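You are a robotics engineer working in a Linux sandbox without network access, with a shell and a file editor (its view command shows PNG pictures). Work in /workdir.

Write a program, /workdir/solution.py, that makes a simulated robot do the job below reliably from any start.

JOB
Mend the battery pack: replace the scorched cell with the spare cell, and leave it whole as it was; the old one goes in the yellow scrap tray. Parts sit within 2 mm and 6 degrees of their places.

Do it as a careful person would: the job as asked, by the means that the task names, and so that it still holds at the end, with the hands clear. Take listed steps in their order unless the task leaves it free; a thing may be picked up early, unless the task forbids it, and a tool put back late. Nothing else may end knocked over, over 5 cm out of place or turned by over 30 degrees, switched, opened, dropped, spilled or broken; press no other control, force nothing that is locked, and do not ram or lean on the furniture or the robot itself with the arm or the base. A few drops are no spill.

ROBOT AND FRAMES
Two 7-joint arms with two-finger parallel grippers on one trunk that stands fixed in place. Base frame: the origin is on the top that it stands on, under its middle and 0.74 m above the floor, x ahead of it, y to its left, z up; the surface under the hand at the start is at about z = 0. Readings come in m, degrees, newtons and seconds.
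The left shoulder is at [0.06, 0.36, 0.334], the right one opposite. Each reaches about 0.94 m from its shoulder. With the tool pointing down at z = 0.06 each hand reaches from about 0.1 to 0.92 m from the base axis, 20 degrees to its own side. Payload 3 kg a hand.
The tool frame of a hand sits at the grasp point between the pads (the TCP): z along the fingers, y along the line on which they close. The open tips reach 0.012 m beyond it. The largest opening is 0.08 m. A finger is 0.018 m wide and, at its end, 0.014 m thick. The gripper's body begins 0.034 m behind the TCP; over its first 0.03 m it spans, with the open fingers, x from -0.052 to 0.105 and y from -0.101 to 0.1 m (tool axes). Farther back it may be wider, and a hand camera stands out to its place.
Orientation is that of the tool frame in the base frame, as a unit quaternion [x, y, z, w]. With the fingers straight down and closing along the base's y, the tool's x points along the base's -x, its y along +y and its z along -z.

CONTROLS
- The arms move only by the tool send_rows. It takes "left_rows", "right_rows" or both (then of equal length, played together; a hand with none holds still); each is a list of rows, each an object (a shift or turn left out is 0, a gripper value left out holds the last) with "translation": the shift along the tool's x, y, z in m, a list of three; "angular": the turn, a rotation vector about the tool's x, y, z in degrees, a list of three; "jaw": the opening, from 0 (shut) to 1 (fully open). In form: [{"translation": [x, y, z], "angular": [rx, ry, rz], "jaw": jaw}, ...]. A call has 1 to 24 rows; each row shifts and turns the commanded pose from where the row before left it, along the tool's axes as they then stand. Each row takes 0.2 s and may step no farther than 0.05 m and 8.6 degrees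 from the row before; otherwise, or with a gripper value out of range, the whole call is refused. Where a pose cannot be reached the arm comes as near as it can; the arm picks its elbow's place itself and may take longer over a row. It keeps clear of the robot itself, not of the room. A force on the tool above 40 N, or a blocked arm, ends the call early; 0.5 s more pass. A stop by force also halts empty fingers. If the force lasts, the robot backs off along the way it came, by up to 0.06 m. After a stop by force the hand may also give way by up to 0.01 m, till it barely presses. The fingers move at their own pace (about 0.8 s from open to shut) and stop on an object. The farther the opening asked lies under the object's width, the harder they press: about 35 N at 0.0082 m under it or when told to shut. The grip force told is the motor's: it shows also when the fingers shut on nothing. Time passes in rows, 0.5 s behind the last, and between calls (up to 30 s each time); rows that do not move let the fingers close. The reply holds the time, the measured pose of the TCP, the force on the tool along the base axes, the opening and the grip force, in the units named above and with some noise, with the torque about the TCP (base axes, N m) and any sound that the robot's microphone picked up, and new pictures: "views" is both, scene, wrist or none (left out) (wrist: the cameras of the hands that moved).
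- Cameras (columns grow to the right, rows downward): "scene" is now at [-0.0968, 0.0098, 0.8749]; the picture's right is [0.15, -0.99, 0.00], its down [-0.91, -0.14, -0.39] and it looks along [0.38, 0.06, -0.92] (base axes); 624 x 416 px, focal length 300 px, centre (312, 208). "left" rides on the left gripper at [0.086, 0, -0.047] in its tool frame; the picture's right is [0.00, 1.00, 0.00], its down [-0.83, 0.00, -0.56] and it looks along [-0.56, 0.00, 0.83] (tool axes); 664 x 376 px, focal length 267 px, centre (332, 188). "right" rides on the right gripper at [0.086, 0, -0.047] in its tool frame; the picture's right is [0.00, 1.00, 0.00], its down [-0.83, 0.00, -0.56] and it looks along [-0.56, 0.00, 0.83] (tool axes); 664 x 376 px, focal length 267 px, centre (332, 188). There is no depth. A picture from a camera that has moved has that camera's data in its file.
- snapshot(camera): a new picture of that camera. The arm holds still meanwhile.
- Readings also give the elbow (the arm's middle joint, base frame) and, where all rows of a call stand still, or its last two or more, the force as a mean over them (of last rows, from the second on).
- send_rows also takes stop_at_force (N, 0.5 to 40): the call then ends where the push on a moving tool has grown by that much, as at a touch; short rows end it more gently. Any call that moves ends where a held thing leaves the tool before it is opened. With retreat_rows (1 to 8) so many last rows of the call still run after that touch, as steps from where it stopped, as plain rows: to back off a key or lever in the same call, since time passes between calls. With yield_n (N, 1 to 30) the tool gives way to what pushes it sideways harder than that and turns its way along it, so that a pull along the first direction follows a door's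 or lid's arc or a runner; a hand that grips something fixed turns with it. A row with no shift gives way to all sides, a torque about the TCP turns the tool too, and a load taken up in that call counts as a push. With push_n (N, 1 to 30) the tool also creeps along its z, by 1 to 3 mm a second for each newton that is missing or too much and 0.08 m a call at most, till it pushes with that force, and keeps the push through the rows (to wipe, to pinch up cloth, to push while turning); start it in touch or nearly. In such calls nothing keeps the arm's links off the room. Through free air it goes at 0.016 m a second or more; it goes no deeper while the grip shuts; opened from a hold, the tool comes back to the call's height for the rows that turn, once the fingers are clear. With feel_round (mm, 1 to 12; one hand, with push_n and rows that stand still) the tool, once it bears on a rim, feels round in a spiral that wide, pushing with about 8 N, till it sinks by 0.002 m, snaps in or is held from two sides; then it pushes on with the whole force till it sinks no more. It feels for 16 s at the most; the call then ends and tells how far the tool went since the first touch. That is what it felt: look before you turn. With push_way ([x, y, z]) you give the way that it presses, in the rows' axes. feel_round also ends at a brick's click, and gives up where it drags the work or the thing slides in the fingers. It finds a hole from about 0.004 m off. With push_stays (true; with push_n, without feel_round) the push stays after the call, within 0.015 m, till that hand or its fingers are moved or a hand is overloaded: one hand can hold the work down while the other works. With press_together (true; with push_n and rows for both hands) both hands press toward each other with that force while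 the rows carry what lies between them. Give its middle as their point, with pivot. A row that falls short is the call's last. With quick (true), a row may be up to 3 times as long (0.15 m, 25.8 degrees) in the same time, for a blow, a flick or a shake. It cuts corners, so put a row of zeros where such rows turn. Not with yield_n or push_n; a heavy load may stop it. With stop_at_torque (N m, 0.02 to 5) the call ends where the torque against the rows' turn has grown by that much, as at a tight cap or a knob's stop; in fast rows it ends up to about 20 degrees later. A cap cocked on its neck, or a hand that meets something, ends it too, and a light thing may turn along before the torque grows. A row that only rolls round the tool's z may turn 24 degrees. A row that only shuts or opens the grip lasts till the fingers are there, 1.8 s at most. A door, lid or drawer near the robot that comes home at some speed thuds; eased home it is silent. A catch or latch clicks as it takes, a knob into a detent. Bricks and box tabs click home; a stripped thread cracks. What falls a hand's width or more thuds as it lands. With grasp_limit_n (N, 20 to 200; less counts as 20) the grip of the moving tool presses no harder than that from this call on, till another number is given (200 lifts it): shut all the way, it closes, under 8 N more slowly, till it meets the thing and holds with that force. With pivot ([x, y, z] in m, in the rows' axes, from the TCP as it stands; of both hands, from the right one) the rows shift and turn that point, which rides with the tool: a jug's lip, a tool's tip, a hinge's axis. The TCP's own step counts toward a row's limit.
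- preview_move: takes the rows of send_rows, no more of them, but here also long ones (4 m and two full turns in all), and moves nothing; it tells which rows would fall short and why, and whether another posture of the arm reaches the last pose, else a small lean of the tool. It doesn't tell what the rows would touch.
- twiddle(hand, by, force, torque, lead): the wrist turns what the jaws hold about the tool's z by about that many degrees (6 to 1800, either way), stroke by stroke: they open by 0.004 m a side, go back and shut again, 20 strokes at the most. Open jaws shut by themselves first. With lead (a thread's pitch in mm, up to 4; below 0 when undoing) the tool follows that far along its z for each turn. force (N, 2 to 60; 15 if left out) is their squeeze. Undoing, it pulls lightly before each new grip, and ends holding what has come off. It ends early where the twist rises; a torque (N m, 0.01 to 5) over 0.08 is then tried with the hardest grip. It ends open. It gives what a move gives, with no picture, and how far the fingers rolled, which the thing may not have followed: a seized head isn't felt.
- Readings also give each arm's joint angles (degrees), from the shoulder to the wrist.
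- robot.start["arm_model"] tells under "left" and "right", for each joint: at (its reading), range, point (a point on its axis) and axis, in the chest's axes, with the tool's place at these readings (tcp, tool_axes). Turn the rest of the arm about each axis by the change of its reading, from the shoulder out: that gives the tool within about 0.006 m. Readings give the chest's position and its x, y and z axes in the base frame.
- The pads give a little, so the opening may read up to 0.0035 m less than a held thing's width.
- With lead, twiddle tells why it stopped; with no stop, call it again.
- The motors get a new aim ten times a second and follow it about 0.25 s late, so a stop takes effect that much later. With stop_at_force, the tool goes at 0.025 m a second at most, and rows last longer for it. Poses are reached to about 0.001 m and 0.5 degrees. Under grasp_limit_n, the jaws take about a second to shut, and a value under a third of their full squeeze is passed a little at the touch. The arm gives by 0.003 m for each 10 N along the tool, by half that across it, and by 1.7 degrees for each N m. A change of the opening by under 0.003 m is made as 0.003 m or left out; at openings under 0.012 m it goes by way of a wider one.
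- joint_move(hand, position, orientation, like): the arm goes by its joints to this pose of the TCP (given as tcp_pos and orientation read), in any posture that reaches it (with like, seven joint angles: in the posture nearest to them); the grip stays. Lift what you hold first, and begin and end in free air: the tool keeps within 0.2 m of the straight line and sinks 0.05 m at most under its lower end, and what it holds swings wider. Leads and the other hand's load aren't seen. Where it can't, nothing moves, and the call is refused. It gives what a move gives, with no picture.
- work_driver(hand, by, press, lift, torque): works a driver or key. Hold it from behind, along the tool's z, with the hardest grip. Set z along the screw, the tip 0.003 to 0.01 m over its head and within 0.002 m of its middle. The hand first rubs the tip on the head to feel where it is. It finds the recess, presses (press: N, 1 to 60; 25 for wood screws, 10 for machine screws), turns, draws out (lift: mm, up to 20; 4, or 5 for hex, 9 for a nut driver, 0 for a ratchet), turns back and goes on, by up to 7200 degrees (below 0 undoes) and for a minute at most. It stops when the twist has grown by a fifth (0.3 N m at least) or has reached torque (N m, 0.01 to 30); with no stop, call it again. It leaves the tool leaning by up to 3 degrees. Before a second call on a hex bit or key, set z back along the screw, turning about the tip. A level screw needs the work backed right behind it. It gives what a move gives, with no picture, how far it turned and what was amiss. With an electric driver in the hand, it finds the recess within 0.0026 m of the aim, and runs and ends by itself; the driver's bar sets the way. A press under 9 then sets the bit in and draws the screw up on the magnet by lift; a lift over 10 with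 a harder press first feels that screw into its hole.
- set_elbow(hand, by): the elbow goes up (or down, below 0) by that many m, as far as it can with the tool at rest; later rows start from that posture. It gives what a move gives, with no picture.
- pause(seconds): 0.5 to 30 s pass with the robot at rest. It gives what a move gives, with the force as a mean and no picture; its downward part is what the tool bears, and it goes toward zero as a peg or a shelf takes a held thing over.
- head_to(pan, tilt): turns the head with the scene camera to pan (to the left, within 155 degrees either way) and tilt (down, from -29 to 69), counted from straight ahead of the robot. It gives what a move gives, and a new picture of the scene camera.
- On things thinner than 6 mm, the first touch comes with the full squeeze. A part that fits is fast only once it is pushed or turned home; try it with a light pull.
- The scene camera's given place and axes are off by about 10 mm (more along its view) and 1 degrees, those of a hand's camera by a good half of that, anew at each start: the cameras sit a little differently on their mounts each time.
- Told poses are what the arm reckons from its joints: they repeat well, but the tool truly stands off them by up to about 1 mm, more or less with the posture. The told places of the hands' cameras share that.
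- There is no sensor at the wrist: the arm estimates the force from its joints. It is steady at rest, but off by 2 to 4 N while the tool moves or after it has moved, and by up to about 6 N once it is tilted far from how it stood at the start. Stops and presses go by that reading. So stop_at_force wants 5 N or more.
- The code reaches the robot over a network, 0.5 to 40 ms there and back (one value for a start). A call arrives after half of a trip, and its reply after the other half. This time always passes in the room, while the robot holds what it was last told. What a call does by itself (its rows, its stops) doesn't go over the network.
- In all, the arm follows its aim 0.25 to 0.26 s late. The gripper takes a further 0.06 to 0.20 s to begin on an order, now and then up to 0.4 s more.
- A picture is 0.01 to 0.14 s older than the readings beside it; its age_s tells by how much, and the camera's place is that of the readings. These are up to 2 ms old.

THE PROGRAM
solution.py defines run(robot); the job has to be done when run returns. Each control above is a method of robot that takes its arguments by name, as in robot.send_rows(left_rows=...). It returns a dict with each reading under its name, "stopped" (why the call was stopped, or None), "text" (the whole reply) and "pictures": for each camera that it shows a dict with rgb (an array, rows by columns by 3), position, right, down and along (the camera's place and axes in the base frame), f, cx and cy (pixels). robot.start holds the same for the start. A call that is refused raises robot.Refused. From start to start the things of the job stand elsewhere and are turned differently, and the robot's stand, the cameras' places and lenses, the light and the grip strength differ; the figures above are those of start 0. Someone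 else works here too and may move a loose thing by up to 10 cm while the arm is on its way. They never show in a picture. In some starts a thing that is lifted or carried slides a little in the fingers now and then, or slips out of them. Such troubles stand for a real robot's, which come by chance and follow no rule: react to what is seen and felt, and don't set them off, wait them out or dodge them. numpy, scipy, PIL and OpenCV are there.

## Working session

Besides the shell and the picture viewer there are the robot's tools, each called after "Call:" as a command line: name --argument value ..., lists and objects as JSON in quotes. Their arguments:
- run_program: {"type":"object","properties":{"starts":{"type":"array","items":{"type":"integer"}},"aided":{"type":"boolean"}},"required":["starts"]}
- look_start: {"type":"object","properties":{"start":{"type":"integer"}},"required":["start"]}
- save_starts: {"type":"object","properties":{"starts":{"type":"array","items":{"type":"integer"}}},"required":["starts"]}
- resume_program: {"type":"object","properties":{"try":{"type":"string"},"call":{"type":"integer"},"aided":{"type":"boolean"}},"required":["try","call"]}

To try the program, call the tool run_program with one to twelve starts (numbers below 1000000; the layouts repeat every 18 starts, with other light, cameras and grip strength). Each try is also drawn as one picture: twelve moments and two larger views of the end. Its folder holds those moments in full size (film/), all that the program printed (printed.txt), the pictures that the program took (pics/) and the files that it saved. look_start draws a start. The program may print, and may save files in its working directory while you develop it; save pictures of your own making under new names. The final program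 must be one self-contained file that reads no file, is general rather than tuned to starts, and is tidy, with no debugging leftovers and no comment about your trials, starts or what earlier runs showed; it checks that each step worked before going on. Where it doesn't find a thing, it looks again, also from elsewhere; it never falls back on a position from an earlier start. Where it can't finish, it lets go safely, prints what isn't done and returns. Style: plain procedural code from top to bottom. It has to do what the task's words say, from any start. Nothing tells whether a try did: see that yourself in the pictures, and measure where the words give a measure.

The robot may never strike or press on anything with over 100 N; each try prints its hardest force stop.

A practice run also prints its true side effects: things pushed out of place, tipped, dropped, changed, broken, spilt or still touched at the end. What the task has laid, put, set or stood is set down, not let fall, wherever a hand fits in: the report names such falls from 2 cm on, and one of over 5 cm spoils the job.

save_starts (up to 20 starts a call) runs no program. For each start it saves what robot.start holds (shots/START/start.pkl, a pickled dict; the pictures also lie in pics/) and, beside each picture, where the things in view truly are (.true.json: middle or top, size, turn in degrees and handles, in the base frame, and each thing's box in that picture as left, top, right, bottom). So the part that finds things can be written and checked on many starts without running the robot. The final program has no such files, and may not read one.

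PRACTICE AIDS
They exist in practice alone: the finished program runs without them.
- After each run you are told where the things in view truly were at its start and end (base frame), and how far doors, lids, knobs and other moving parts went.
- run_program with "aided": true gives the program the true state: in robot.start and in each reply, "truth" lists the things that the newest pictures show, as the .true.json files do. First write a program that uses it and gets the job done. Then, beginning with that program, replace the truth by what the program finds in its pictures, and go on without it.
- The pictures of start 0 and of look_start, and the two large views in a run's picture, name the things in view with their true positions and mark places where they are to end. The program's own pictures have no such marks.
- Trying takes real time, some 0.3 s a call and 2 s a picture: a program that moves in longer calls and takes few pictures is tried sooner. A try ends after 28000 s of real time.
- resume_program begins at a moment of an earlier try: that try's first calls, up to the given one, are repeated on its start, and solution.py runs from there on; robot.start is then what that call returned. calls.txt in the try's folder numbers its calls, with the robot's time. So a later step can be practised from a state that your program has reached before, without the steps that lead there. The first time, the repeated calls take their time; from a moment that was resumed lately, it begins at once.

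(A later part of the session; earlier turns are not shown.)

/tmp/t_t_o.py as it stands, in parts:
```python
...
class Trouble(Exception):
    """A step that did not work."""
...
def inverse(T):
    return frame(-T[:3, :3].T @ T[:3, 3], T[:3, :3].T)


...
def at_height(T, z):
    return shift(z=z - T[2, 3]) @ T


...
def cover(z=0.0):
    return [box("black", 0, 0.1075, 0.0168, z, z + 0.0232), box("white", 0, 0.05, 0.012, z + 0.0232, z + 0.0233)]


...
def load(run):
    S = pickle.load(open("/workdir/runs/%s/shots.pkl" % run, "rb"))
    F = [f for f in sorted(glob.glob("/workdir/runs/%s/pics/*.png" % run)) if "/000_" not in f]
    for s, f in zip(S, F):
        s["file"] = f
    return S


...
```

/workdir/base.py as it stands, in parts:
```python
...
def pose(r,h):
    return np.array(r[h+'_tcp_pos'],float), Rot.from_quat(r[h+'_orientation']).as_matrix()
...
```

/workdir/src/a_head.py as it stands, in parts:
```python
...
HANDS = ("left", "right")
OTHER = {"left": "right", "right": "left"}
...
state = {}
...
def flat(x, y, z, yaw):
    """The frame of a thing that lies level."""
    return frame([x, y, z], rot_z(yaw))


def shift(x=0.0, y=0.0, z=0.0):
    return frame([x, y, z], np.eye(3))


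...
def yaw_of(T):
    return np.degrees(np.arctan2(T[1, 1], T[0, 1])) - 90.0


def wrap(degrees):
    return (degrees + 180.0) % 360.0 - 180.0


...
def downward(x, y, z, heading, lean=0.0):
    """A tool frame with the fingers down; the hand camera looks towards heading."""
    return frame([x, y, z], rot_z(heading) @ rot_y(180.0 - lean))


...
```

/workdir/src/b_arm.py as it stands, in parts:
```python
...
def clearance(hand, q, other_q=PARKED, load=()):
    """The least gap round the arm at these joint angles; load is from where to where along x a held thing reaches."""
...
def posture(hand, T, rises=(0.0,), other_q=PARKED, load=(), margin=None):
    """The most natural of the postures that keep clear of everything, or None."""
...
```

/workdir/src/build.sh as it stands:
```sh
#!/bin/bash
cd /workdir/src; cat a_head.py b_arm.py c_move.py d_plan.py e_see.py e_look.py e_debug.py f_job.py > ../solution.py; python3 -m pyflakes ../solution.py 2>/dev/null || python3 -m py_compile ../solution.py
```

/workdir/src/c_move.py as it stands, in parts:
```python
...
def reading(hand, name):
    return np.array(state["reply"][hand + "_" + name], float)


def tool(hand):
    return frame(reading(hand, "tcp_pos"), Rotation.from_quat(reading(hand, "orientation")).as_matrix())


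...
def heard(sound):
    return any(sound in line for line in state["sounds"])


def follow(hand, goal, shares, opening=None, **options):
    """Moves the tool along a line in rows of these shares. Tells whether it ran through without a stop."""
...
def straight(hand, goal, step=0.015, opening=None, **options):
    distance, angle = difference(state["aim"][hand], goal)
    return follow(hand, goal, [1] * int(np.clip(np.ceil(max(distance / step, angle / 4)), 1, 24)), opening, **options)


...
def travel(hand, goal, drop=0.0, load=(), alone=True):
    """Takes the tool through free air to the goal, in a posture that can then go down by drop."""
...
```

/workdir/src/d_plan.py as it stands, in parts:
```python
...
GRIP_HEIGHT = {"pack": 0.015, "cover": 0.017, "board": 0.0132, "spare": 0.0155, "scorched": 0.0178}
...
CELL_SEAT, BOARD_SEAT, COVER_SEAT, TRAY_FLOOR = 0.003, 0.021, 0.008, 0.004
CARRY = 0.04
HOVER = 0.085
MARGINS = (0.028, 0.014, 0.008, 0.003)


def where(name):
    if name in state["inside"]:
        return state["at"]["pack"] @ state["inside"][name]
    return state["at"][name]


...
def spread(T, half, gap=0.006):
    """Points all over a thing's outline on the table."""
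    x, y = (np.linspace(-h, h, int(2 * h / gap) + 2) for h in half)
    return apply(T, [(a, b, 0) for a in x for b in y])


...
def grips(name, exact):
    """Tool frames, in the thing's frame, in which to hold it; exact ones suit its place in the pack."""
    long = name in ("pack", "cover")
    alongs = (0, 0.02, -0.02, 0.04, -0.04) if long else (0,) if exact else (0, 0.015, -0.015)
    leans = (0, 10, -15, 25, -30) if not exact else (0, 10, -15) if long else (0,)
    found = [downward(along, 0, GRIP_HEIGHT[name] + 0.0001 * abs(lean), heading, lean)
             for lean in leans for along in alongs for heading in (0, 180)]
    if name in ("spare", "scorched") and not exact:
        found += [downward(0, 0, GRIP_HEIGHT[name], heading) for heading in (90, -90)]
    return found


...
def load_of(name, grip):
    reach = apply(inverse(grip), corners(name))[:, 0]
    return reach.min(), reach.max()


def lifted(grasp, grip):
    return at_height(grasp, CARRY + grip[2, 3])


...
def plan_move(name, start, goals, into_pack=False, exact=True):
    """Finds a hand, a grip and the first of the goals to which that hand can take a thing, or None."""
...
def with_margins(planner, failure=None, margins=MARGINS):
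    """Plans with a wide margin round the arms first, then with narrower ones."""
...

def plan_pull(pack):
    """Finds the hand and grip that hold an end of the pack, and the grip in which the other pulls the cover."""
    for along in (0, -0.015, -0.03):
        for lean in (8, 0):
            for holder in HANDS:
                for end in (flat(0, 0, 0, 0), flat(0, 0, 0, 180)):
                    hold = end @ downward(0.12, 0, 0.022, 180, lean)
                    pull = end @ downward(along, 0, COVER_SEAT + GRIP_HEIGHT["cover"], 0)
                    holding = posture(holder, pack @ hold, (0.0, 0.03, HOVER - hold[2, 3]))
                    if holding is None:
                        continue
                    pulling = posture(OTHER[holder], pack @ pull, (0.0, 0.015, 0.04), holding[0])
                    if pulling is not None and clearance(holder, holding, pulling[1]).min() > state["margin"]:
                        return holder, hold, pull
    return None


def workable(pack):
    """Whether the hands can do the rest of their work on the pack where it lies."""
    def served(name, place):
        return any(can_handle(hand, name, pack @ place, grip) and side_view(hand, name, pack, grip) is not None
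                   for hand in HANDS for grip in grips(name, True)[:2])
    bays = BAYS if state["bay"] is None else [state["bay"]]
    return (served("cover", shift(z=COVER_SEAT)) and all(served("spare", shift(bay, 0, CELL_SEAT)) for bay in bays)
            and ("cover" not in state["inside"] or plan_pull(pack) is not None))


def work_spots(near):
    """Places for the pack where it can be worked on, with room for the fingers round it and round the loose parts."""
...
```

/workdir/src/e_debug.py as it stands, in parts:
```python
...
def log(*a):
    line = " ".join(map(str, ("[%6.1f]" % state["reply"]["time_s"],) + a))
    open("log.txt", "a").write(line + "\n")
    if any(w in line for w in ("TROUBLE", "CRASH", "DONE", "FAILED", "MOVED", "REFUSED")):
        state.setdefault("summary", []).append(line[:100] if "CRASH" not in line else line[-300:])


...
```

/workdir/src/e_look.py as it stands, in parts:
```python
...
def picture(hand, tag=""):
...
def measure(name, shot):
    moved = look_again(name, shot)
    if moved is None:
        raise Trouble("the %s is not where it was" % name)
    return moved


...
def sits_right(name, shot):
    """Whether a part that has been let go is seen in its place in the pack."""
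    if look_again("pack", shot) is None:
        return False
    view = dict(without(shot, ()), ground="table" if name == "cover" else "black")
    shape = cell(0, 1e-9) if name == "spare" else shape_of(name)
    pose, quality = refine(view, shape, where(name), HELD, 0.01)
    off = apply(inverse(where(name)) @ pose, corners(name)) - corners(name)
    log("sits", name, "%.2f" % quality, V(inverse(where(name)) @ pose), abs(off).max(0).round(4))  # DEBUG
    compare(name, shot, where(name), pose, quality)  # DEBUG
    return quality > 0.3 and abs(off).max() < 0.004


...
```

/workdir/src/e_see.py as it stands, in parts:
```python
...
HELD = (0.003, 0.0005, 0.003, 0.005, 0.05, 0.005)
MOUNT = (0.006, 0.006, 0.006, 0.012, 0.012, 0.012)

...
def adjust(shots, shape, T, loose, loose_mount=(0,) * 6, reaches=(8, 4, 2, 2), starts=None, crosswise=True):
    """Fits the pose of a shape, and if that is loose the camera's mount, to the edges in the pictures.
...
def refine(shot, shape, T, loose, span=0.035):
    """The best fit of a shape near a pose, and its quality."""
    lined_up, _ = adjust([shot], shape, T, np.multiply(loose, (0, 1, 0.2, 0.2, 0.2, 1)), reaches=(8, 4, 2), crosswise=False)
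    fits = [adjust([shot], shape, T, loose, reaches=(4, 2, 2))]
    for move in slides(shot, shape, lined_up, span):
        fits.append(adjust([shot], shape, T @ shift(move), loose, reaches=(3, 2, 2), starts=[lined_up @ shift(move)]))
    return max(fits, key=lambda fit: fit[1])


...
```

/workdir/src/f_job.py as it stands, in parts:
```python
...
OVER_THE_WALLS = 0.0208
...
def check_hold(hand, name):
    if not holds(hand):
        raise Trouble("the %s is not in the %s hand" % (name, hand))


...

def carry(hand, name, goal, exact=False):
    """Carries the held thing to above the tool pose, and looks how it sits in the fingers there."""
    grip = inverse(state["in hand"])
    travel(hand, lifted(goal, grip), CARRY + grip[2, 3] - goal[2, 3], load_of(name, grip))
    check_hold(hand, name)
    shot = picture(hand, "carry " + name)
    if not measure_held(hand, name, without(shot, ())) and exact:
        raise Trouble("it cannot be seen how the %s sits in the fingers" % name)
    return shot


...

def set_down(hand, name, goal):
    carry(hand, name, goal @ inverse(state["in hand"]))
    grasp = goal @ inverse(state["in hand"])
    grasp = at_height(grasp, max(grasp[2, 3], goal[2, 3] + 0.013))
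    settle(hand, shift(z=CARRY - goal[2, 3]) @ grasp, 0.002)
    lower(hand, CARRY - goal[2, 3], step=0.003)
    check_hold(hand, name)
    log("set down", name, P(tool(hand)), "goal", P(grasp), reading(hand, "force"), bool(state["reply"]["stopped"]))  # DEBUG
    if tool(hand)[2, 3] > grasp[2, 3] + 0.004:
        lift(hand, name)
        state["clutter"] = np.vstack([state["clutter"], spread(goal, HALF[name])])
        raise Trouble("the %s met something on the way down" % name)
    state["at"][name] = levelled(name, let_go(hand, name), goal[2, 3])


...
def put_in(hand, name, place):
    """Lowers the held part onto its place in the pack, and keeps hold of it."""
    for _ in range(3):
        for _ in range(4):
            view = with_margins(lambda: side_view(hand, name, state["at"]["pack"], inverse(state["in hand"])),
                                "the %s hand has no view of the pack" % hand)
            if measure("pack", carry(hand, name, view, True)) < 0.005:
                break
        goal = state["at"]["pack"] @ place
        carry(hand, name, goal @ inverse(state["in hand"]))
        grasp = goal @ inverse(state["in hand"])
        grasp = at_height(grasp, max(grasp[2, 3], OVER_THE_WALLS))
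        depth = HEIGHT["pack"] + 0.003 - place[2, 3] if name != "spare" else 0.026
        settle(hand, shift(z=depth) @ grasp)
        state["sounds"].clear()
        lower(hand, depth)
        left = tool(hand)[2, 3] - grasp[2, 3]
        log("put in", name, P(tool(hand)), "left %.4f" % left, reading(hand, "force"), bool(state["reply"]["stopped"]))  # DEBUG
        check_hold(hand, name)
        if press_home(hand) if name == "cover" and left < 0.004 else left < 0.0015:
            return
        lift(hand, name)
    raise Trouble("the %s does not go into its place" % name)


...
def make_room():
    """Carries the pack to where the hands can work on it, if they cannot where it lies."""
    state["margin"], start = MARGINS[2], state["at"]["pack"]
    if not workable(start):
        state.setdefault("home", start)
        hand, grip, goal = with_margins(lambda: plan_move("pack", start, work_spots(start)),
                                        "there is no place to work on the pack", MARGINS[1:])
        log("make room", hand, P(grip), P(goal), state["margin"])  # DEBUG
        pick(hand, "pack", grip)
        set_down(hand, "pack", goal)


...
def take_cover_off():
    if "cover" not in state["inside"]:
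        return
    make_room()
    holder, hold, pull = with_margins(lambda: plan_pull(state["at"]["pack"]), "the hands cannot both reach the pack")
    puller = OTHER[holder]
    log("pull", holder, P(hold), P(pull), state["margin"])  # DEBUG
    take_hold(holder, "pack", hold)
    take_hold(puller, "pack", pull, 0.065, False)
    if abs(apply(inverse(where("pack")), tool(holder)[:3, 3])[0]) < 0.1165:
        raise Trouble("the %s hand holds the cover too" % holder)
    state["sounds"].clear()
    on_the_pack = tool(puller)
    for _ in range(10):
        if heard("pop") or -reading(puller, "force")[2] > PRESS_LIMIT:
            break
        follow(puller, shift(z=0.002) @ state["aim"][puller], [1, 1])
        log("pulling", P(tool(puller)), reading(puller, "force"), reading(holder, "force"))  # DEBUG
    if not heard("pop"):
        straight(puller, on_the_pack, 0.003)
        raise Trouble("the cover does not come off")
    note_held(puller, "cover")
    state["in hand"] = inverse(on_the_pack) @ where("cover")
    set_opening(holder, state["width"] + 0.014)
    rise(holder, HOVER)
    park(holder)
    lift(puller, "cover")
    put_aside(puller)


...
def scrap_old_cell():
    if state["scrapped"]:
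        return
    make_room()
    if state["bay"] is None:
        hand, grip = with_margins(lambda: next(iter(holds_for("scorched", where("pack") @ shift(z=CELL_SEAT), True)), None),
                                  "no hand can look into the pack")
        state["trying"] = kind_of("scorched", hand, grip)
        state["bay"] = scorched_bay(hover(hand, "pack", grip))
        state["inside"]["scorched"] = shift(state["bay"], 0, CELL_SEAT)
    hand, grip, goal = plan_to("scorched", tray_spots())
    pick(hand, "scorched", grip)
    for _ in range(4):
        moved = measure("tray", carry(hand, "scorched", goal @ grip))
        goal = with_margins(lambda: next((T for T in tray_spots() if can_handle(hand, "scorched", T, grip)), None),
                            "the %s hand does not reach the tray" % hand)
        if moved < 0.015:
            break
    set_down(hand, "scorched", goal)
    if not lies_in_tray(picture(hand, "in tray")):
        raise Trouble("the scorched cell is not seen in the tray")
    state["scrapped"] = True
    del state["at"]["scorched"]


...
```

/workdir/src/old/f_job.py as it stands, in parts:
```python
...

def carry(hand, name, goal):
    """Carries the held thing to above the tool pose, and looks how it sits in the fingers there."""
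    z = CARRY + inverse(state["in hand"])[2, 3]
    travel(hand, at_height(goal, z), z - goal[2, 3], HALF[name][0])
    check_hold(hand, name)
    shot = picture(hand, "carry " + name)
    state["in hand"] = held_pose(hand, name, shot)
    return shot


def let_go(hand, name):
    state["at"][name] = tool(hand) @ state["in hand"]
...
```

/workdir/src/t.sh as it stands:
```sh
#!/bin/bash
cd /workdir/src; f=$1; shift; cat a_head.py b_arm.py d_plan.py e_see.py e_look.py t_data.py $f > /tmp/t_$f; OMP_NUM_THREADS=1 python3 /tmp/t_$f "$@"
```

```bash
cd /workdir/src; python3 - <<'E'
import re
s=open('d_plan.py').read()
a=s.index('def plan_pull(pack):'); b=s.index('def workable(pack):')
s=s[:a]+'''def plan_pull(pack, pulls=PULLS):
    """Finds the hand and grip that hold an end of the pack, and the grip in which the other pulls the cover."""
    for along, hold_lean, pull_lean in pulls:
        for holder in HANDS:
            for end in (flat(0, 0, 0, 0), flat(0, 0, 0, 180)):
                hold = end @ downward(0.12 + 0.0001 * hold_lean, 0, 0.022, 180, hold_lean)
                pull = end @ downward(along, 0, COVER_SEAT + GRIP_HEIGHT["cover"], 0, pull_lean)
                holding = posture(holder, pack @ hold, (0.0, 0.03, HOVER - hold[2, 3]))
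                if holding is None:
                    continue
                pulling = posture(OTHER[holder], pack @ pull, (0.0, 0.015, 0.04), holding[0])
                if pulling is not None and clearance(holder, holding, pulling[1]).min() > state["margin"]:
                    return holder, hold, pull
    return None


'''+s[b:]
s=s.replace('MARGINS = (0.028, 0.014, 0.008, 0.003)\n','MARGINS = (0.028, 0.014, 0.008, 0.003)\nPULLS = ((0.022, 14, 10), (0.012, 14, 0), (0.012, 8, 8), (0.0, 8, 0), (0.0, 0, 8), (0.0, 0, 0))\n')
s=s.replace('(0, 10, -15, 25, -30)','(0, 10, -15, -25)')
open('d_plan.py','w').write(s)
E
cat > t_plan.py <<'E'
import json,time,pickle
np.set_printoptions(suppress=True,linewidth=200,precision=3)
def P(T): return '(%.3f %.3f %.0f)'%(T[0,3],T[1,3],wrap(yaw_of(T)))
for i in range(int(sys.argv[1]),18,int(sys.argv[2])):
    L=json.load(open(f'../shots/{i}/pics/000_scene.true.json'))['things']
    state['reply']=pickle.load(open(f'../shots/{i}/start.pkl','rb'))
    T={t['name']:t for t in L if t['name']!='leaflet' or t['centre'][1]>-0.4}
    F=lambda n:flat(*T[n].get('centre',T[n].get('top'))[:2],0,T[n]['yaw'])
    state['leaflet']=F('leaflet')@shift(y=-0.0965); state['bay']=None
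    state['inside']={'cover':0}; state['at']={'pack':F('battery pack shell'),'spare':F('spare cell'),'tray':F('scrap')}
    state['clutter']=np.vstack([spread(F('leaflet'),(0.21,0.0965),0.012)]+([spread(F('spare cell rest'),(0.038,0.018))] if 'spare cell rest' in T else []))
    t=time.time(); pack=state['at']['pack']; out=f'{i} {P(pack)}'
    def levers(pack):
        o=''
        for p in PULLS:
            r=with_margins(lambda:plan_pull(pack,[p]))
            o+=str(MARGINS.index(state['margin'])) if r else '-'
        return o
    out+=' '+levers(pack)
    state['margin']=MARGINS[2]
    if not workable(pack):
        planner=lambda: plan_move('pack',pack,work_spots(pack))
        hand,grip,pack=with_margins(planner,'x',MARGINS[1:]); state['at']['pack']=pack
        out+=f' -> {P(pack)} by {hand} m={state["margin"]} '+levers(pack)
    print(out,round(time.time()-t,1))
E
sed -i 's/cat a_head.py b_arm.py d_plan.py/cat a_head.py b_arm.py c_move.py d_plan.py/' t.sh; nproc; for k in 0 1 2; do cp t_plan.py t_plan$k.py; ./t.sh t_plan$k.py $k 3 > /tmp/o$k & done; wait; sort -n /tmp/o[012]; rm t_plan[012].py
```

```text
2
0 (0.283 0.005 -53) ----13 0.4
1 (0.266 -0.022 -131) ----13 0.6
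2 (0.246 0.094 -128) ---3-2 0.5
4 (0.278 0.081 -96) 111112 0.3
7 (0.356 0.074 -100) 111112 0.4Traceback (most recent call last):
  File "/tmp/t_t_plan0.py", line 1329, in <module>
    hand,grip,pack=with_margins(planner,'x',MARGINS[1:]); state['at']['pack']=pack
                   ~~~~~~~~~~~~^^^^^^^^^^^^^^^^^^^^^^^^^
  File "/tmp/t_t_plan0.py", line 561, in with_margins
    plan = planner()
  File "/tmp/t_t_plan0.py", line 1328, in <lambda>
    planner=lambda: plan_move('pack',pack,work_spots(pack))
                    ~~~~~~~~~^^^^^^^^^^^^^^^^^^^^^^^^^^^^^^
  File "/tmp/t_t_plan0.py", line 549, in plan_move
    options = holds_for(name, start, exact)
  File "/tmp/t_t_plan0.py", line 540, in holds_for
    return sorted(options, key=lambda option: state["failed"].count(kind_of(name, *option)))[:8]
           ~~~~~~^^^^^^^^^^^^^^^^^^^^^^^^^^^^^^^^^^^^^^^^^^^^^^^^^^^^^^^^^^^^^^^^^^^^^^^^^^^
  File "/tmp/t_t_plan0.py", line 540, in <lambda>
    return sorted(options, key=lambda option: state["failed"].count(kind_of(name, *option)))[:8]
                                              ~~~~~^^^^^^^^^^
KeyError: 'failed'
Traceback (most recent call last):
  File "/tmp/t_t_plan2.py", line 1329, in <module>
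    hand,grip,pack=with_margins(planner,'x',MARGINS[1:]); state['at']['pack']=pack
                   ~~~~~~~~~~~~^^^^^^^^^^^^^^^^^^^^^^^^^
  File "/tmp/t_t_plan2.py", line 561, in with_margins
    plan = planner()
  File "/tmp/t_t_plan2.py", line 1328, in <lambda>
    planner=lambda: plan_move('pack',pack,work_spots(pack))
                    ~~~~~~~~~^^^^^^^^^^^^^^^^^^^^^^^^^^^^^^
  File "/tmp/t_t_plan2.py", line 549, in plan_move
    options = holds_for(name, start, exact)
  File "/tmp/t_t_plan2.py", line 540, in holds_for
    return sorted(options, key=lambda option: state["failed"].count(kind_of(name, *option)))[:8]
           ~~~~~~^^^^^^^^^^^^^^^^^^^^^^^^^^^^^^^^^^^^^^^^^^^^^^^^^^^^^^^^^^^^^^^^^^^^^^^^^^^
  File "/tmp/t_t_plan2.py", line 540, in <lambda>
    return sorted(options, key=lambda option: state["failed"].count(kind_of(name, *option)))[:8]
                                              ~~~~~^^^^^^^^^^
KeyError: 'failed'
Traceback (most recent call last):
  File "/tmp/t_t_plan1.py", line 1329, in <module>
    hand,grip,pack=with_margins(planner,'x',MARGINS[1:]); state['at']['pack']=pack
                   ~~~~~~~~~~~~^^^^^^^^^^^^^^^^^^^^^^^^^
  File "/tmp/t_t_plan1.py", line 561, in with_margins
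    plan = planner()
  File "/tmp/t_t_plan1.py", line 1328, in <lambda>
    planner=lambda: plan_move('pack',pack,work_spots(pack))
                    ~~~~~~~~~^^^^^^^^^^^^^^^^^^^^^^^^^^^^^^
  File "/tmp/t_t_plan1.py", line 549, in plan_move
    options = holds_for(name, start, exact)
  File "/tmp/t_t_plan1.py", line 540, in holds_for
    return sorted(options, key=lambda option: state["failed"].count(kind_of(name, *option)))[:8]
           ~~~~~~^^^^^^^^^^^^^^^^^^^^^^^^^^^^^^^^^^^^^^^^^^^^^^^^^^^^^^^^^^^^^^^^^^^^^^^^^^^
  File "/tmp/t_t_plan1.py", line 540, in <lambda>
    return sorted(options, key=lambda option: state["failed"].count(kind_of(name, *option)))[:8]
                                              ~~~~~^^^^^^^^^^
KeyError: 'failed'
```

```bash
cd /workdir/src; sed -i "s/state\['bay'\]=None/state['bay']=None; state['failed']=[]/" t_plan.py; cat > par.sh <<'E'
#!/bin/bash
# runs a test in two halves
f=$1; for k in 0 1; do cp $f p$k$f; ./t.sh p$k$f $k 2 > /tmp/o$k 2>&1 & done; wait; sort -n /tmp/o[01]; rm p[01]$f
E
chmod +x par.sh; ./par.sh t_plan.py
```

```text
0 (0.283 0.005 -53) ----13 0.2
1 (0.266 -0.022 -131) ----13 0.3
2 (0.246 0.094 -128) ---3-2 0.2
3 (0.180 0.144 -82) ------ -> (0.210 0.080 -62) by right m=0.014 -1-1-2 2.3
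4 (0.278 0.081 -96) 111112 0.1
5 (0.197 0.001 -111) ------ -> (0.230 0.000 -111) by left m=0.014 ----12 0.8
6 (0.284 -0.033 -123) --2-12 0.2
7 (0.356 0.074 -100) 111112 0.2
8 (0.292 0.027 -93) ----12 0.2
9 (0.343 0.071 -102) 222222 -> (0.330 0.080 -102) by right m=0.008 111112 0.9
10 (0.144 0.029 -108) ------ -> (0.190 0.060 -88) by right m=0.008 -----2 6.3
11 (0.171 0.087 -115) ------ -> (0.210 -0.040 -95) by right m=0.014 ----12 2.8
12 (0.277 0.078 -113) 111112 0.1
13 (0.201 0.100 -102) ------ -> (0.230 0.100 -102) by right m=0.014 -1---- 0.7
14 (0.177 0.094 -94) ------ -> (0.210 0.080 -94) by right m=0.014 ---1-2 0.8
15 (0.339 -0.033 -101) ----32 -> (0.310 -0.040 -81) by left m=0.008 --1112 1.2
16 (0.295 -0.022 -109) 2-1112 0.2
17 (0.308 0.037 -155) ---1-2 0.6
```

```bash
cd /workdir/runs; ls | wc -l; grep -l "left the tool" */printed.txt */log.txt 2>/dev/null; for f in $(grep -l "left the tool" */printed.txt */log.txt 2>/dev/null); do echo $f; grep -B3 -A3 "left the tool" $f | cut -c1-220 | head -16; done; ls 018_start0
```

```text
34
015_start7/log.txt
015_start7/log.txt
[  95.0] move board left (0.0000 0.0000 0.0132 0.0) to (0.2500 -0.0600 0.0000 -100.0) 0.014
[ 102.1] grip left board 0.0149 30.6 [1.6 0.1 2.8] (0.3551 0.0739 0.0345 -99.9)
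[ 105.0] in hand board (0.0003 0.0001 0.0151 0.1) was (0.0001 0.0001 0.0130 0.1) tilt 0 [0.037, 0.045] SLID
[ 106.6]    >> send_rows stopped in row 3 (left hand): the held thing left the tool; the commanded pose is now the measured one
[ 106.6] TROUBLE the board is not in the left hand
[ 113.0] survey {'pack': '(0.3550 0.0740 0.0005 -100.0)', 'spare': '(0.3580 -0.1330 0.0000 -23.0)', 'tray': '(0.2340 0.1380 0.0000 -119.0)', 'cover': '(0.4700 0.2400 0.0005 -100.0)', 'board': '(0.2490 -0.0600 0.0005 -100
[ 113.0] STEP take_board_off
calls.txt
film
film.png
log.txt
pics
printed.txt
shots.pkl
solution.py
```

```bash
cd /workdir/src; python3 - <<'E'
s=open('f_job.py').read()
def rep(a,b):
    global s
    assert s.count(a)==1,(a,s.count(a))
    s=s.replace(a,b)
rep('''"the hands cannot both reach the pack")''','''"the hands cannot both reach the pack",
                                      MARGINS[1:])''')
rep('''    on_the_pack = tool(puller)
''','''    on_the_pack, resting = tool(puller), state["aim"][holder]
    follow(holder, shift(z=-0.006) @ resting, [1, 1, 1])
    log("holding down", P(tool(holder)), reading(holder, "force"))  # DEBUG
''')
rep('''    if not heard("pop"):
        straight(puller, on_the_pack, 0.003)
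        raise Trouble("the cover does not come off")
''','''    if not heard("pop"):
        straight(puller, on_the_pack, 0.003)
    straight(holder, resting, 0.003)
    if not heard("pop"):
        raise Trouble("the cover does not come off")
''')
rep('''    state["margin"], start = MARGINS[2], state["at"]["pack"]
''','''    untouched = "cover" in state["inside"] and "home" not in state
    state["margin"], start = MARGINS[2 if untouched else 3], state["at"]["pack"]
''')
rep('''        carry(hand, name, goal @ inverse(state["in hand"]))
        grasp = goal @ inverse(state["in hand"])
        grasp = at_height(grasp, max(grasp[2, 3], OVER_THE_WALLS))
''','''        grasp = goal @ inverse(state["in hand"])
        carry(hand, name, grasp)
        picture(hand, "over " + name)  # DEBUG
        grasp = at_height(grasp, max(grasp[2, 3], OVER_THE_WALLS))
''')
rep('''def carry(hand, name, goal, exact=False):
    """Carries the held thing to above the tool pose, and looks how it sits in the fingers there."""
    grip = inverse(state["in hand"])
    travel(hand, lifted(goal, grip), CARRY + grip[2, 3] - goal[2, 3], load_of(name, grip))
    check_hold(hand, name)
    shot''','''def carry(hand, name, goal):
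    """Carries the held thing to above the tool pose."""
    grip = inverse(state["in hand"])
    travel(hand, lifted(goal, grip), CARRY + grip[2, 3] - goal[2, 3], load_of(name, grip))
    check_hold(hand, name)


def carry_and_look(hand, name, goal, exact=False):
    """Carries the held thing, and looks how it sits in the fingers then. Returns the picture."""
    carry(hand, name, goal)
    shot''')
rep('''def set_down(hand, name, goal):
    carry(hand''','''def set_down(hand, name, goal):
    carry_and_look(hand''')
rep('measure("pack", carry(hand','measure("pack", carry_and_look(hand')
rep('measure("tray", carry(hand','measure("tray", carry_and_look(hand')
open('f_job.py','w').write(s)
s=open('e_look.py').read()
rep('refine(view, shape, where(name), HELD, 0.01)','refine(view, shape, where(name), SEATED, 0.01)')
open('e_look.py','w').write(s)
s=open('e_see.py').read()
rep('MOUNT = (0.006','SEATED = (0.003, 0.002, 0, 0, 0, 0.02)\nMOUNT = (0.006')
rep('''    fits = [adjust([shot], shape, T, loose, reaches=(4, 2, 2))]
''','''    fits = [adjust([shot], shape, T, loose, reaches=(4, 2, 2)),
            adjust([shot], shape, T, np.multiply(loose, (0.3, 0.3, 0.1, 0.1, 0.1, 0.1)), reaches=(3, 2, 2))]
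''')
open('e_see.py','w').write(s)
E
cp d_plan.py /tmp/d_plan.keep; sed -i 's/^PULLS = .*/PULLS = ((-0.03, 8, 0), (-0.03, 0, 0))/' d_plan.py; ./build.sh; cp /tmp/d_plan.keep d_plan.py
```

```text
(no output)
```

Call:
run_program --starts '[11]' --aided true

```text
start 11: the program ran to its end; ended at 345 s after 210 calls; force stops 0; side effects: none; picture: runs/019_start11/film.png
truly, at the start (base frame, m): battery pack shell middle [0.171, 0.087, 0.016], turned -115.0 degrees; spare cell middle [0.291, -0.034, 0.009], turned 119.0 degrees; pack cover middle [0.171, 0.087, 0.02], turned -115.0 degrees; scrap top [0.316, 0.196, 0.004], turned -95.0 degrees; leaflet middle [0.602, 0.145, 0.133], turned -85.0 degrees; spare cell rest middle [0.278, -0.115, 0.003], turned -90.0 degrees; yellow scrap tray middle [0.316, 0.196, 0.013], turned -95.0 degrees
truly, at the end (base frame, m): battery pack shell middle [0.171, 0.075, 0.016], turned -116.0 degrees; pack cover middle [0.171, 0.075, 0.02], turned -116.0 degrees; scorched cell middle [0.321, 0.199, 0.013], turned -95.0 degrees; scrap top [0.316, 0.196, 0.004], turned -95.0 degrees
[ 344.7] DONE
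```

```bash
cd /workdir; grep -n "pull\|holding\|sits\|heard" runs/019_start11/log.txt | cut -c1-200 | head -40; cd src; ./build.sh
```

```text
31:[  90.0] pull left (-0.1200 0.0000 0.0220 0.0) (0.0300 -0.0000 0.0250 -180.0) 0.014
38:[ 117.9] holding down (0.2216 0.0795 0.0218 -95.4) [-1.1  5.3 14.1]
39:[ 118.8] pulling (0.2082 -0.0695 0.0254 84.6) [-1.7  2.5 -5.4] [-1.1  6.1 14.3]
40:[ 119.8]    >> send_rows heard: pop
41:[ 119.8] pulling (0.2086 -0.0691 0.0295 84.6) [-2.3  0.3 -1.3] [-1.1  4.4 10.2]
72:[ 237.1] sits spare 0.72 [0.6 0.4 0.0 | 0.0 0.0 0.0] [0.0006 0.0004 0.    ]
83:[ 273.0] sits board 0.79 [-0.0 -0.1 0.0 | 0.0 0.0 0.1] [0.     0.0002 0.    ]
98:[ 305.0]    >> send_rows heard: snap
101:[ 308.8] sits cover 0.74 [0.1 0.0 0.0 | 0.0 0.0 0.0] [0.0001 0.     0.    ]
```

Call:
run_program --starts '[66,67,68,69,70,71,73,74,75,76,77,78]' --aided true

```text
start 66: the program ran to its end; ended at 368 s after 238 calls; force stops 0; side effects: none; picture: runs/020_start66/film.png
truly, at the start (base frame, m): battery pack shell middle [0.277, 0.078, 0.016], turned -113.0 degrees; spare cell middle [0.207, -0.212, 0.009], turned -153.0 degrees; pack cover middle [0.277, 0.078, 0.02], turned -113.0 degrees; scrap top [0.312, 0.337, 0.004], turned -73.0 degrees; leaflet middle [0.515, 0.217, 0.133], turned -94.0 degrees; yellow scrap tray middle [0.312, 0.337, 0.013], turned -73.0 degrees
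truly, at the end (base frame, m): battery pack shell middle [0.269, 0.081, 0.016], turned -116.0 degrees; pack cover middle [0.269, 0.081, 0.02], turned -116.0 degrees; scorched cell middle [0.313, 0.346, 0.013], turned -73.0 degrees; scrap top [0.312, 0.337, 0.004], turned -73.0 degrees; leaflet middle [0.515, 0.217, 0.133], turned -94.0 degrees
[  96.7] TROUBLE the left arm did not get through (stopped (left hand): the held thing left the tool | [ 146.0] TROUBLE the right hand met something over the scorched | [ 168.7] TROUBLE the right hand met something over the scorched | [ 192.0] TROUBLE the right hand met something over the scorched | [ 302.5] TROUBLE the right hand met something over the cover | [ 368.1] DONE

start 67: the program ran to its end; ended at 460 s after 297 calls; force stops 0; side effects: none; picture: runs/020_start67/film.png
truly, at the start (base frame, m): battery pack shell middle [0.201, 0.1, 0.016], turned -102.0 degrees; spare cell middle [0.181, -0.101, 0.009], turned 155.0 degrees; pack cover middle [0.201, 0.1, 0.02], turned -102.0 degrees; scrap top [0.382, 0.089, 0.004], turned 146.0 degrees; leaflet middle [0.616, 0.066, 0.133], turned -92.0 degrees; yellow scrap tray middle [0.382, 0.089, 0.013], turned 146.0 degrees; spare cell rest middle [0.278, -0.115, 0.003], turned -90.0 degrees
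truly, at the end (base frame, m): battery pack shell middle [0.203, 0.1, 0.016], turned -102.0 degrees; spare cell middle [0.203, 0.1, 0.012], turned -102.0 degrees; pack cover middle [0.203, 0.1, 0.02], turned -102.0 degrees; scorched cell middle [0.382, 0.083, 0.013], turned -35.0 degrees; scrap top [0.382, 0.089, 0.004], turned 146.0 degrees
[ 208.7] see #29 left above spare : spare q 0.89 (0.1618 -0.1513 -0.0007 79.1) d [-2.9 52.4 -0.7 | - | [ 211.3] see #30 left above spare : spare q 0.90 (0.1588 -0.1717 -0.0004 76.8) d [-20.6 -0.9 -0.4 |  | [ 216.3] TROUBLE the left hand does not reach its place | [ 374.1] TROUBLE the cover does not go into its place | [ 459.6] DONE

start 68: the program ran to its end; ended at 270 s after 177 calls; force stops 0; side effects: none; picture: runs/020_start68/film.png
truly, at the start (base frame, m): battery pack shell middle [0.177, 0.094, 0.016], turned -94.0 degrees; spare cell middle [0.312, 0.16, 0.009], turned 164.0 degrees; pack cover middle [0.177, 0.094, 0.02], turned -94.0 degrees; scrap top [0.231, 0.347, 0.004], turned -85.0 degrees; leaflet middle [0.522, 0.143, 0.133], turned -74.0 degrees; yellow scrap tray middle [0.231, 0.347, 0.013], turned -85.0 degrees
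truly, at the end (base frame, m): battery pack shell middle [0.208, 0.08, 0.016], turned -94.0 degrees; lithium cell middle [0.213, 0.152, 0.012], turned -94.0 degrees; spare cell middle [0.312, 0.16, 0.009], turned 164.0 degrees; lithium cell middle [0.202, 0.008, 0.012], turned -94.0 degrees; protection board middle [0.131, 0.08, 0.004], turned -94.0 degrees; pack cover middle [0.331, -0.02, 0.012], turned -94.0 degrees; scorched cell middle [0.207, 0.079, 0.012], turned -94.0 degrees; scrap top [0.231, 0.347, 0.004], turned -85.0 degrees; spare cell rest middle [0.228, -0.115, 0.003], turned -90.0 degrees
[ 185.0] TROUBLE the scorched is not in the right hand | [ 208.3] TROUBLE not found: scorched | [ 227.8] TROUBLE not found: scorched | [ 248.0] TROUBLE not found: scorched | [ 269.6] TROUBLE not found: scorched | [ 269.6] FAILED

start 69: the program ran to its end; ended at 328 s after 221 calls; force stops 0; side effects: none; picture: runs/020_start69/film.png
truly, at the start (base frame, m): battery pack shell middle [0.339, -0.033, 0.016], turned -101.0 degrees; spare cell middle [0.228, -0.008, 0.009], turned 113.0 degrees; pack cover middle [0.339, -0.033, 0.02], turned -101.0 degrees; scrap top [0.193, 0.176, 0.004], turned -85.0 degrees; leaflet middle [0.514, -0.013, 0.133], turned -90.0 degrees
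truly, at the end (base frame, m): battery pack shell middle [0.325, -0.034, 0.016], turned -101.0 degrees; pack cover middle [0.325, -0.034, 0.02], turned -101.0 degrees; scorched cell middle [0.183, 0.183, 0.013], turned -85.0 degrees; scrap top [0.193, 0.176, 0.004], turned -85.0 degrees
[ 327.6] DONE

start 70: the program ran to its end; ended at 382 s after 253 calls; force stops 0; side effects: none; picture: runs/020_start70/film.png
truly, at the start (base frame, m): battery pack shell middle [0.295, -0.022, 0.016], turned -109.0 degrees; spare cell middle [0.157, -0.13, 0.009], turned -138.0 degrees; pack cover middle [0.295, -0.022, 0.02], turned -109.0 degrees; scrap top [0.173, 0.261, 0.004], turned -76.0 degrees; leaflet middle [0.518, 0.083, 0.133], turned -94.0 degrees; spare cell rest middle [0.228, -0.215, 0.003], turned -90.0 degrees; yellow scrap tray middle [0.173, 0.261, 0.013], turned -76.0 degrees
truly, at the end (base frame, m): battery pack shell middle [0.296, -0.022, 0.016], turned -110.0 degrees; pack cover middle [0.296, -0.022, 0.02], turned -110.0 degrees; scorched cell middle [0.179, 0.251, 0.013], turned 105.0 degrees; scrap top [0.173, 0.261, 0.004], turned -76.0 degrees
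[ 161.7] TROUBLE the tray is not where it was | [ 195.9] REFUSED right (0.2686 0.2544 0.0579 -76.8) (0.2118 0.2461 0.0581 -165.3) [  45.   44.   28. | [ 200.6] TROUBLE the right arm did not get through (None) | [ 235.6] see #32 right carry scorched : tray q 0.46 (0.1690 0.2738 0.0001 -76.5) d [-16.4 2.0 0.1 |  | [ 236.7] TROUBLE the tray is not where it was | [ 274.2] REFUSED right (0.2117 0.2553 0.0581 -164.2) (0.1710 0.2567 0.0585 105.6) [  62.   40.   15. | [ 382.4] DONE

start 71: the program ran to its end; ended at 258 s after 183 calls; force stops 0; side effects: none; picture: runs/020_start71/film.png
truly, at the start (base frame, m): battery pack shell middle [0.308, 0.036, 0.016], turned -155.0 degrees; spare cell middle [0.198, -0.192, 0.009], turned -163.0 degrees; pack cover middle [0.308, 0.036, 0.02], turned -155.0 degrees; scrap top [0.34, 0.252, 0.004], turned -69.0 degrees; leaflet middle [0.582, 0.15, 0.133], turned -82.0 degrees; yellow scrap tray middle [0.34, 0.252, 0.013], turned -69.0 degrees; spare cell rest middle [0.278, -0.115, 0.003], turned -90.0 degrees
truly, at the end (base frame, m): battery pack shell middle [0.309, 0.036, 0.016], turned -155.0 degrees; pack cover middle [0.309, 0.036, 0.02], turned -155.0 degrees; scorched cell middle [0.34, 0.262, 0.013], turned -69.0 degrees; scrap top [0.34, 0.252, 0.004], turned -69.0 degrees
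[ 257.7] DONE

start 73: the program ran to its end; ended at 235 s after 160 calls; force stops 0; side effects: none; picture: runs/020_start73/film.png
truly, at the start (base frame, m): battery pack shell middle [0.266, -0.022, 0.016], turned -131.0 degrees; spare cell middle [0.227, -0.298, 0.009], turned -157.0 degrees; pack cover middle [0.266, -0.022, 0.02], turned -131.0 degrees; scrap top [0.223, 0.217, 0.004], turned -106.0 degrees; leaflet middle [0.51, -0.051, 0.133], turned -95.0 degrees
truly, at the end (base frame, m): battery pack shell middle [0.264, -0.02, 0.016], turned -132.0 degrees; lithium cell middle [0.312, 0.034, 0.012], turned -132.0 degrees; spare cell middle [0.227, -0.298, 0.009], turned -157.0 degrees; lithium cell middle [0.216, -0.073, 0.012], turned -132.0 degrees; protection board middle [0.212, 0.02, 0.004], turned -132.0 degrees; pack cover middle [0.352, 0.239, 0.012], turned -86.0 degrees; scorched cell middle [0.264, -0.019, 0.012], turned -132.0 degrees; scrap top [0.223, 0.217, 0.004], turned -106.0 degrees; spare cell rest middle [0.278, -0.215, 0.003], turned -90.0 degrees; leaflet middle [0.51, -0.051, 0.133], turned -95.0 degrees
[ 150.2] TROUBLE the scorched could not be lifted (stopped in row 6 (right hand): the held thing lef | [ 177.0] TROUBLE not found: scorched | [ 196.2] TROUBLE not found: scorched | [ 215.7] TROUBLE not found: scorched | [ 235.2] TROUBLE not found: scorched | [ 235.2] FAILED

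start 74: the program ran to its end; ended at 292 s after 173 calls; force stops 0; side effects: pk dead is still touched; picture: runs/020_start74/film.png
truly, at the start (base frame, m): battery pack shell middle [0.246, 0.094, 0.016], turned -128.0 degrees; spare cell middle [0.228, -0.081, 0.009], turned -92.0 degrees; pack cover middle [0.246, 0.094, 0.02], turned -128.0 degrees; scrap top [0.238, 0.299, 0.004], turned -78.0 degrees; leaflet middle [0.516, 0.156, 0.133], turned -80.0 degrees; spare cell rest middle [0.278, -0.115, 0.003], turned -90.0 degrees; yellow scrap tray middle [0.238, 0.299, 0.013], turned -78.0 degrees
truly, at the end (base frame, m): battery pack shell middle [0.248, 0.093, 0.016], turned -128.0 degrees; lithium cell middle [0.292, 0.15, 0.012], turned -128.0 degrees; spare cell middle [0.228, -0.081, 0.009], turned -92.0 degrees; lithium cell middle [0.204, 0.037, 0.012], turned -128.0 degrees; protection board middle [0.15, 0.102, 0.004], turned -127.0 degrees; pack cover middle [0.35, -0.058, 0.012], turned -58.0 degrees; scorched cell middle [0.237, 0.289, 0.048], turned -81.0 degrees; scrap top [0.238, 0.299, 0.004], turned -78.0 degrees; yellow scrap tray middle [0.238, 0.299, 0.013], turned -78.0 degrees; leaflet middle [0.516, 0.156, 0.133], turned -80.0 degrees; spare cell rest middle [0.278, -0.115, 0.003], turned -90.0 degrees
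] TROUBLE the right arm did not get through (None) | [ 161.6] REFUSED right (0.2357 0.2839 0.0581 -80.7) (0.1422 0.1822 0.0577 -112.7) [  63.   43.   13. | [ 163.4] TROUBLE the right arm did not get through (None) | [ 201.0] REFUSED right (0.1692 0.1773 0.0572 73.3) (0.2357 0.2948 0.0576 102.1) [ 77.  28.   2. 127. | [ 203.3] TROUBLE the right arm did not get through (None) | [ 259.4] TROUBLE the scorched is not where it was | [ 287.3] REFUSED right (0.3438 0.0980 0.0569 -33.7) (0.2359 0.2950 0.0575 11.9) [ 63.  27.  -4. 128. | [ 291.6] see #33 right carry scorched : scorched q 0.71 (0.2357 0.3031 0.0388 -79.5) d [-13.7 -0.2 - | [ 291.6] TROUBLE the tray is not where it was | [ 291.6] FAILED

start 75: the program ran to its end; ended at 275 s after 152 calls; force stops 0; side effects: none; picture: runs/020_start75/film.png
truly, at the start (base frame, m): battery pack shell middle [0.18, 0.144, 0.016], turned -82.0 degrees; spare cell middle [0.197, -0.076, 0.009], turned 177.0 degrees; pack cover middle [0.18, 0.144, 0.02], turned -82.0 degrees; scrap top [0.346, 0.118, 0.004], turned -163.0 degrees; leaflet middle [0.586, 0.096, 0.133], turned -104.0 degrees; yellow scrap tray middle [0.346, 0.118, 0.013], turned -163.0 degrees; spare cell rest middle [0.278, -0.115, 0.003], turned -90.0 degrees
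truly, at the end (base frame, m): battery pack shell middle [0.209, 0.08, 0.016], turned -62.0 degrees; spare cell middle [0.197, -0.076, 0.009], turned 177.0 degrees; pack cover middle [0.209, 0.08, 0.021], turned -62.0 degrees; scrap top [0.346, 0.118, 0.004], turned -163.0 degrees; yellow scrap tray middle [0.346, 0.118, 0.013], turned -163.0 degrees; spare cell rest middle [0.278, -0.115, 0.003], turned -90.0 degrees; leaflet middle [0.586, 0.096, 0.133], turned -104.0 degrees
[ 144.1] TROUBLE the cover could not be lifted (stopped in row 6 (left hand): the held thing left th | [ 174.2] TROUBLE the board is not where it was | [ 199.8] TROUBLE the board is not where it was | [ 224.6] TROUBLE the board is not where it was | [ 249.0] TROUBLE the board is not where it was | [ 274.6] TROUBLE the board is not where it was | [ 274.6] FAILED

start 76: the program ran to its end; ended at 174 s after 115 calls; force stops 0; side effects: pk dead is still touched; picture: runs/020_start76/film.png
truly, at the start (base frame, m): battery pack shell middle [0.278, 0.081, 0.016], turned -96.0 degrees; spare cell middle [0.165, -0.091, 0.009], turned 15.0 degrees; pack cover middle [0.278, 0.081, 0.02], turned -96.0 degrees; scrap top [0.209, 0.307, 0.004], turned -97.0 degrees; leaflet middle [0.514, 0.077, 0.133], turned -93.0 degrees; yellow scrap tray middle [0.209, 0.307, 0.013], turned -97.0 degrees
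truly, at the end (base frame, m): battery pack shell middle [0.277, 0.082, 0.016], turned -96.0 degrees; lithium cell middle [0.283, 0.154, 0.012], turned -96.0 degrees; spare cell middle [0.165, -0.091, 0.009], turned 15.0 degrees; lithium cell middle [0.269, 0.011, 0.012], turned -96.0 degrees; protection board middle [0.211, 0.081, 0.004], turned -96.0 degrees; pack cover middle [0.391, 0.421, 0.012], turned -96.0 degrees; scorched cell middle [0.205, 0.298, 0.049], turned -9.0 degrees; scrap top [0.209, 0.307, 0.004], turned -97.0 degrees; yellow scrap tray middle [0.209, 0.307, 0.013], turned -97.0 degrees; leaflet middle [0.514, 0.077, 0.133], turned -93.0 degrees; spare cell rest middle [0.278, -0.115, 0.003], turned -90.0 degrees
E the tray is not where it was | [ 164.6] REFUSED right (0.2064 0.2985 0.0578 170.8) (0.1689 0.2412 0.0574 173.5) [ 53.  48.  28.  95 | [ 166.3] TROUBLE the right arm did not get through (None) | [ 167.2] REFUSED right (0.2057 0.2978 0.0575 170.8) (0.1648 0.2466 0.0569 173.3) [ 53.  48.  28.  96 | [ 168.8] TROUBLE the right arm did not get through (None) | [ 169.7] REFUSED right (0.2057 0.2978 0.0576 170.8) (0.1699 0.2506 0.0569 173.6) [ 53.  48.  28.  96 | [ 171.4] TROUBLE the right arm did not get through (None) | [ 172.1] REFUSED right (0.2057 0.2978 0.0575 170.8) (0.1681 0.2524 0.0569 174.1) [ 53.  48.  28.  96 | [ 173.7] TROUBLE the right arm did not get through (None) | [ 173.7] FAILED

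start 77: the program ran to its end; ended at 320 s after 220 calls; force stops 0; side effects: none; picture: runs/020_start77/film.png
truly, at the start (base frame, m): battery pack shell middle [0.197, 0.001, 0.016], turned -111.0 degrees; spare cell middle [0.163, -0.201, 0.009], turned -158.0 degrees; pack cover middle [0.197, 0.001, 0.02], turned -111.0 degrees; scrap top [0.313, 0.262, 0.004], turned -92.0 degrees; leaflet middle [0.587, -0.042, 0.133], turned -78.0 degrees; spare cell rest middle [0.278, -0.215, 0.003], turned -90.0 degrees; yellow scrap tray middle [0.313, 0.262, 0.013], turned -92.0 degrees
truly, at the end (base frame, m): battery pack shell middle [0.2, 0.003, 0.016], turned -112.0 degrees; pack cover middle [0.2, 0.003, 0.02], turned -112.0 degrees; scorched cell middle [0.315, 0.256, 0.013], turned -93.0 degrees; scrap top [0.313, 0.262, 0.004], turned -92.0 degrees
[ 319.7] DONE

start 78: the program ran to its end; ended at 299 s after 208 calls; force stops 0; side effects: none; picture: runs/020_start78/film.png
truly, at the start (base frame, m): battery pack shell middle [0.284, -0.033, 0.016], turned -123.0 degrees; spare cell middle [0.218, -0.346, 0.009], turned -172.0 degrees; pack cover middle [0.284, -0.033, 0.02], turned -123.0 degrees; scrap top [0.349, 0.178, 0.004], turned -90.0 degrees; leaflet middle [0.583, -0.074, 0.133], turned -87.0 degrees; yellow scrap tray middle [0.349, 0.178, 0.013], turned -90.0 degrees; spare cell rest middle [0.191, -0.236, 0.003], turned -72.0 degrees
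truly, at the end (base frame, m): battery pack shell middle [0.284, -0.035, 0.016], turned -123.0 degrees; lithium cell middle [0.324, 0.025, 0.012], turned -123.0 degrees; spare cell middle [0.285, -0.035, 0.012], turned -123.0 degrees; lithium cell middle [0.246, -0.096, 0.012], turned -123.0 degrees; protection board middle [0.284, -0.036, 0.025], turned -123.0 degrees; pack cover middle [0.284, -0.035, 0.02], turned -123.0 degrees; scorched cell middle [0.35, 0.177, 0.013], turned -90.0 degrees; scrap top [0.349, 0.178, 0.004], turned -90.0 degrees
[ 230.8] TROUBLE the cover could not be lifted (stopped in row 9 (left hand): the held thing left th | [ 299.4] DONE
```

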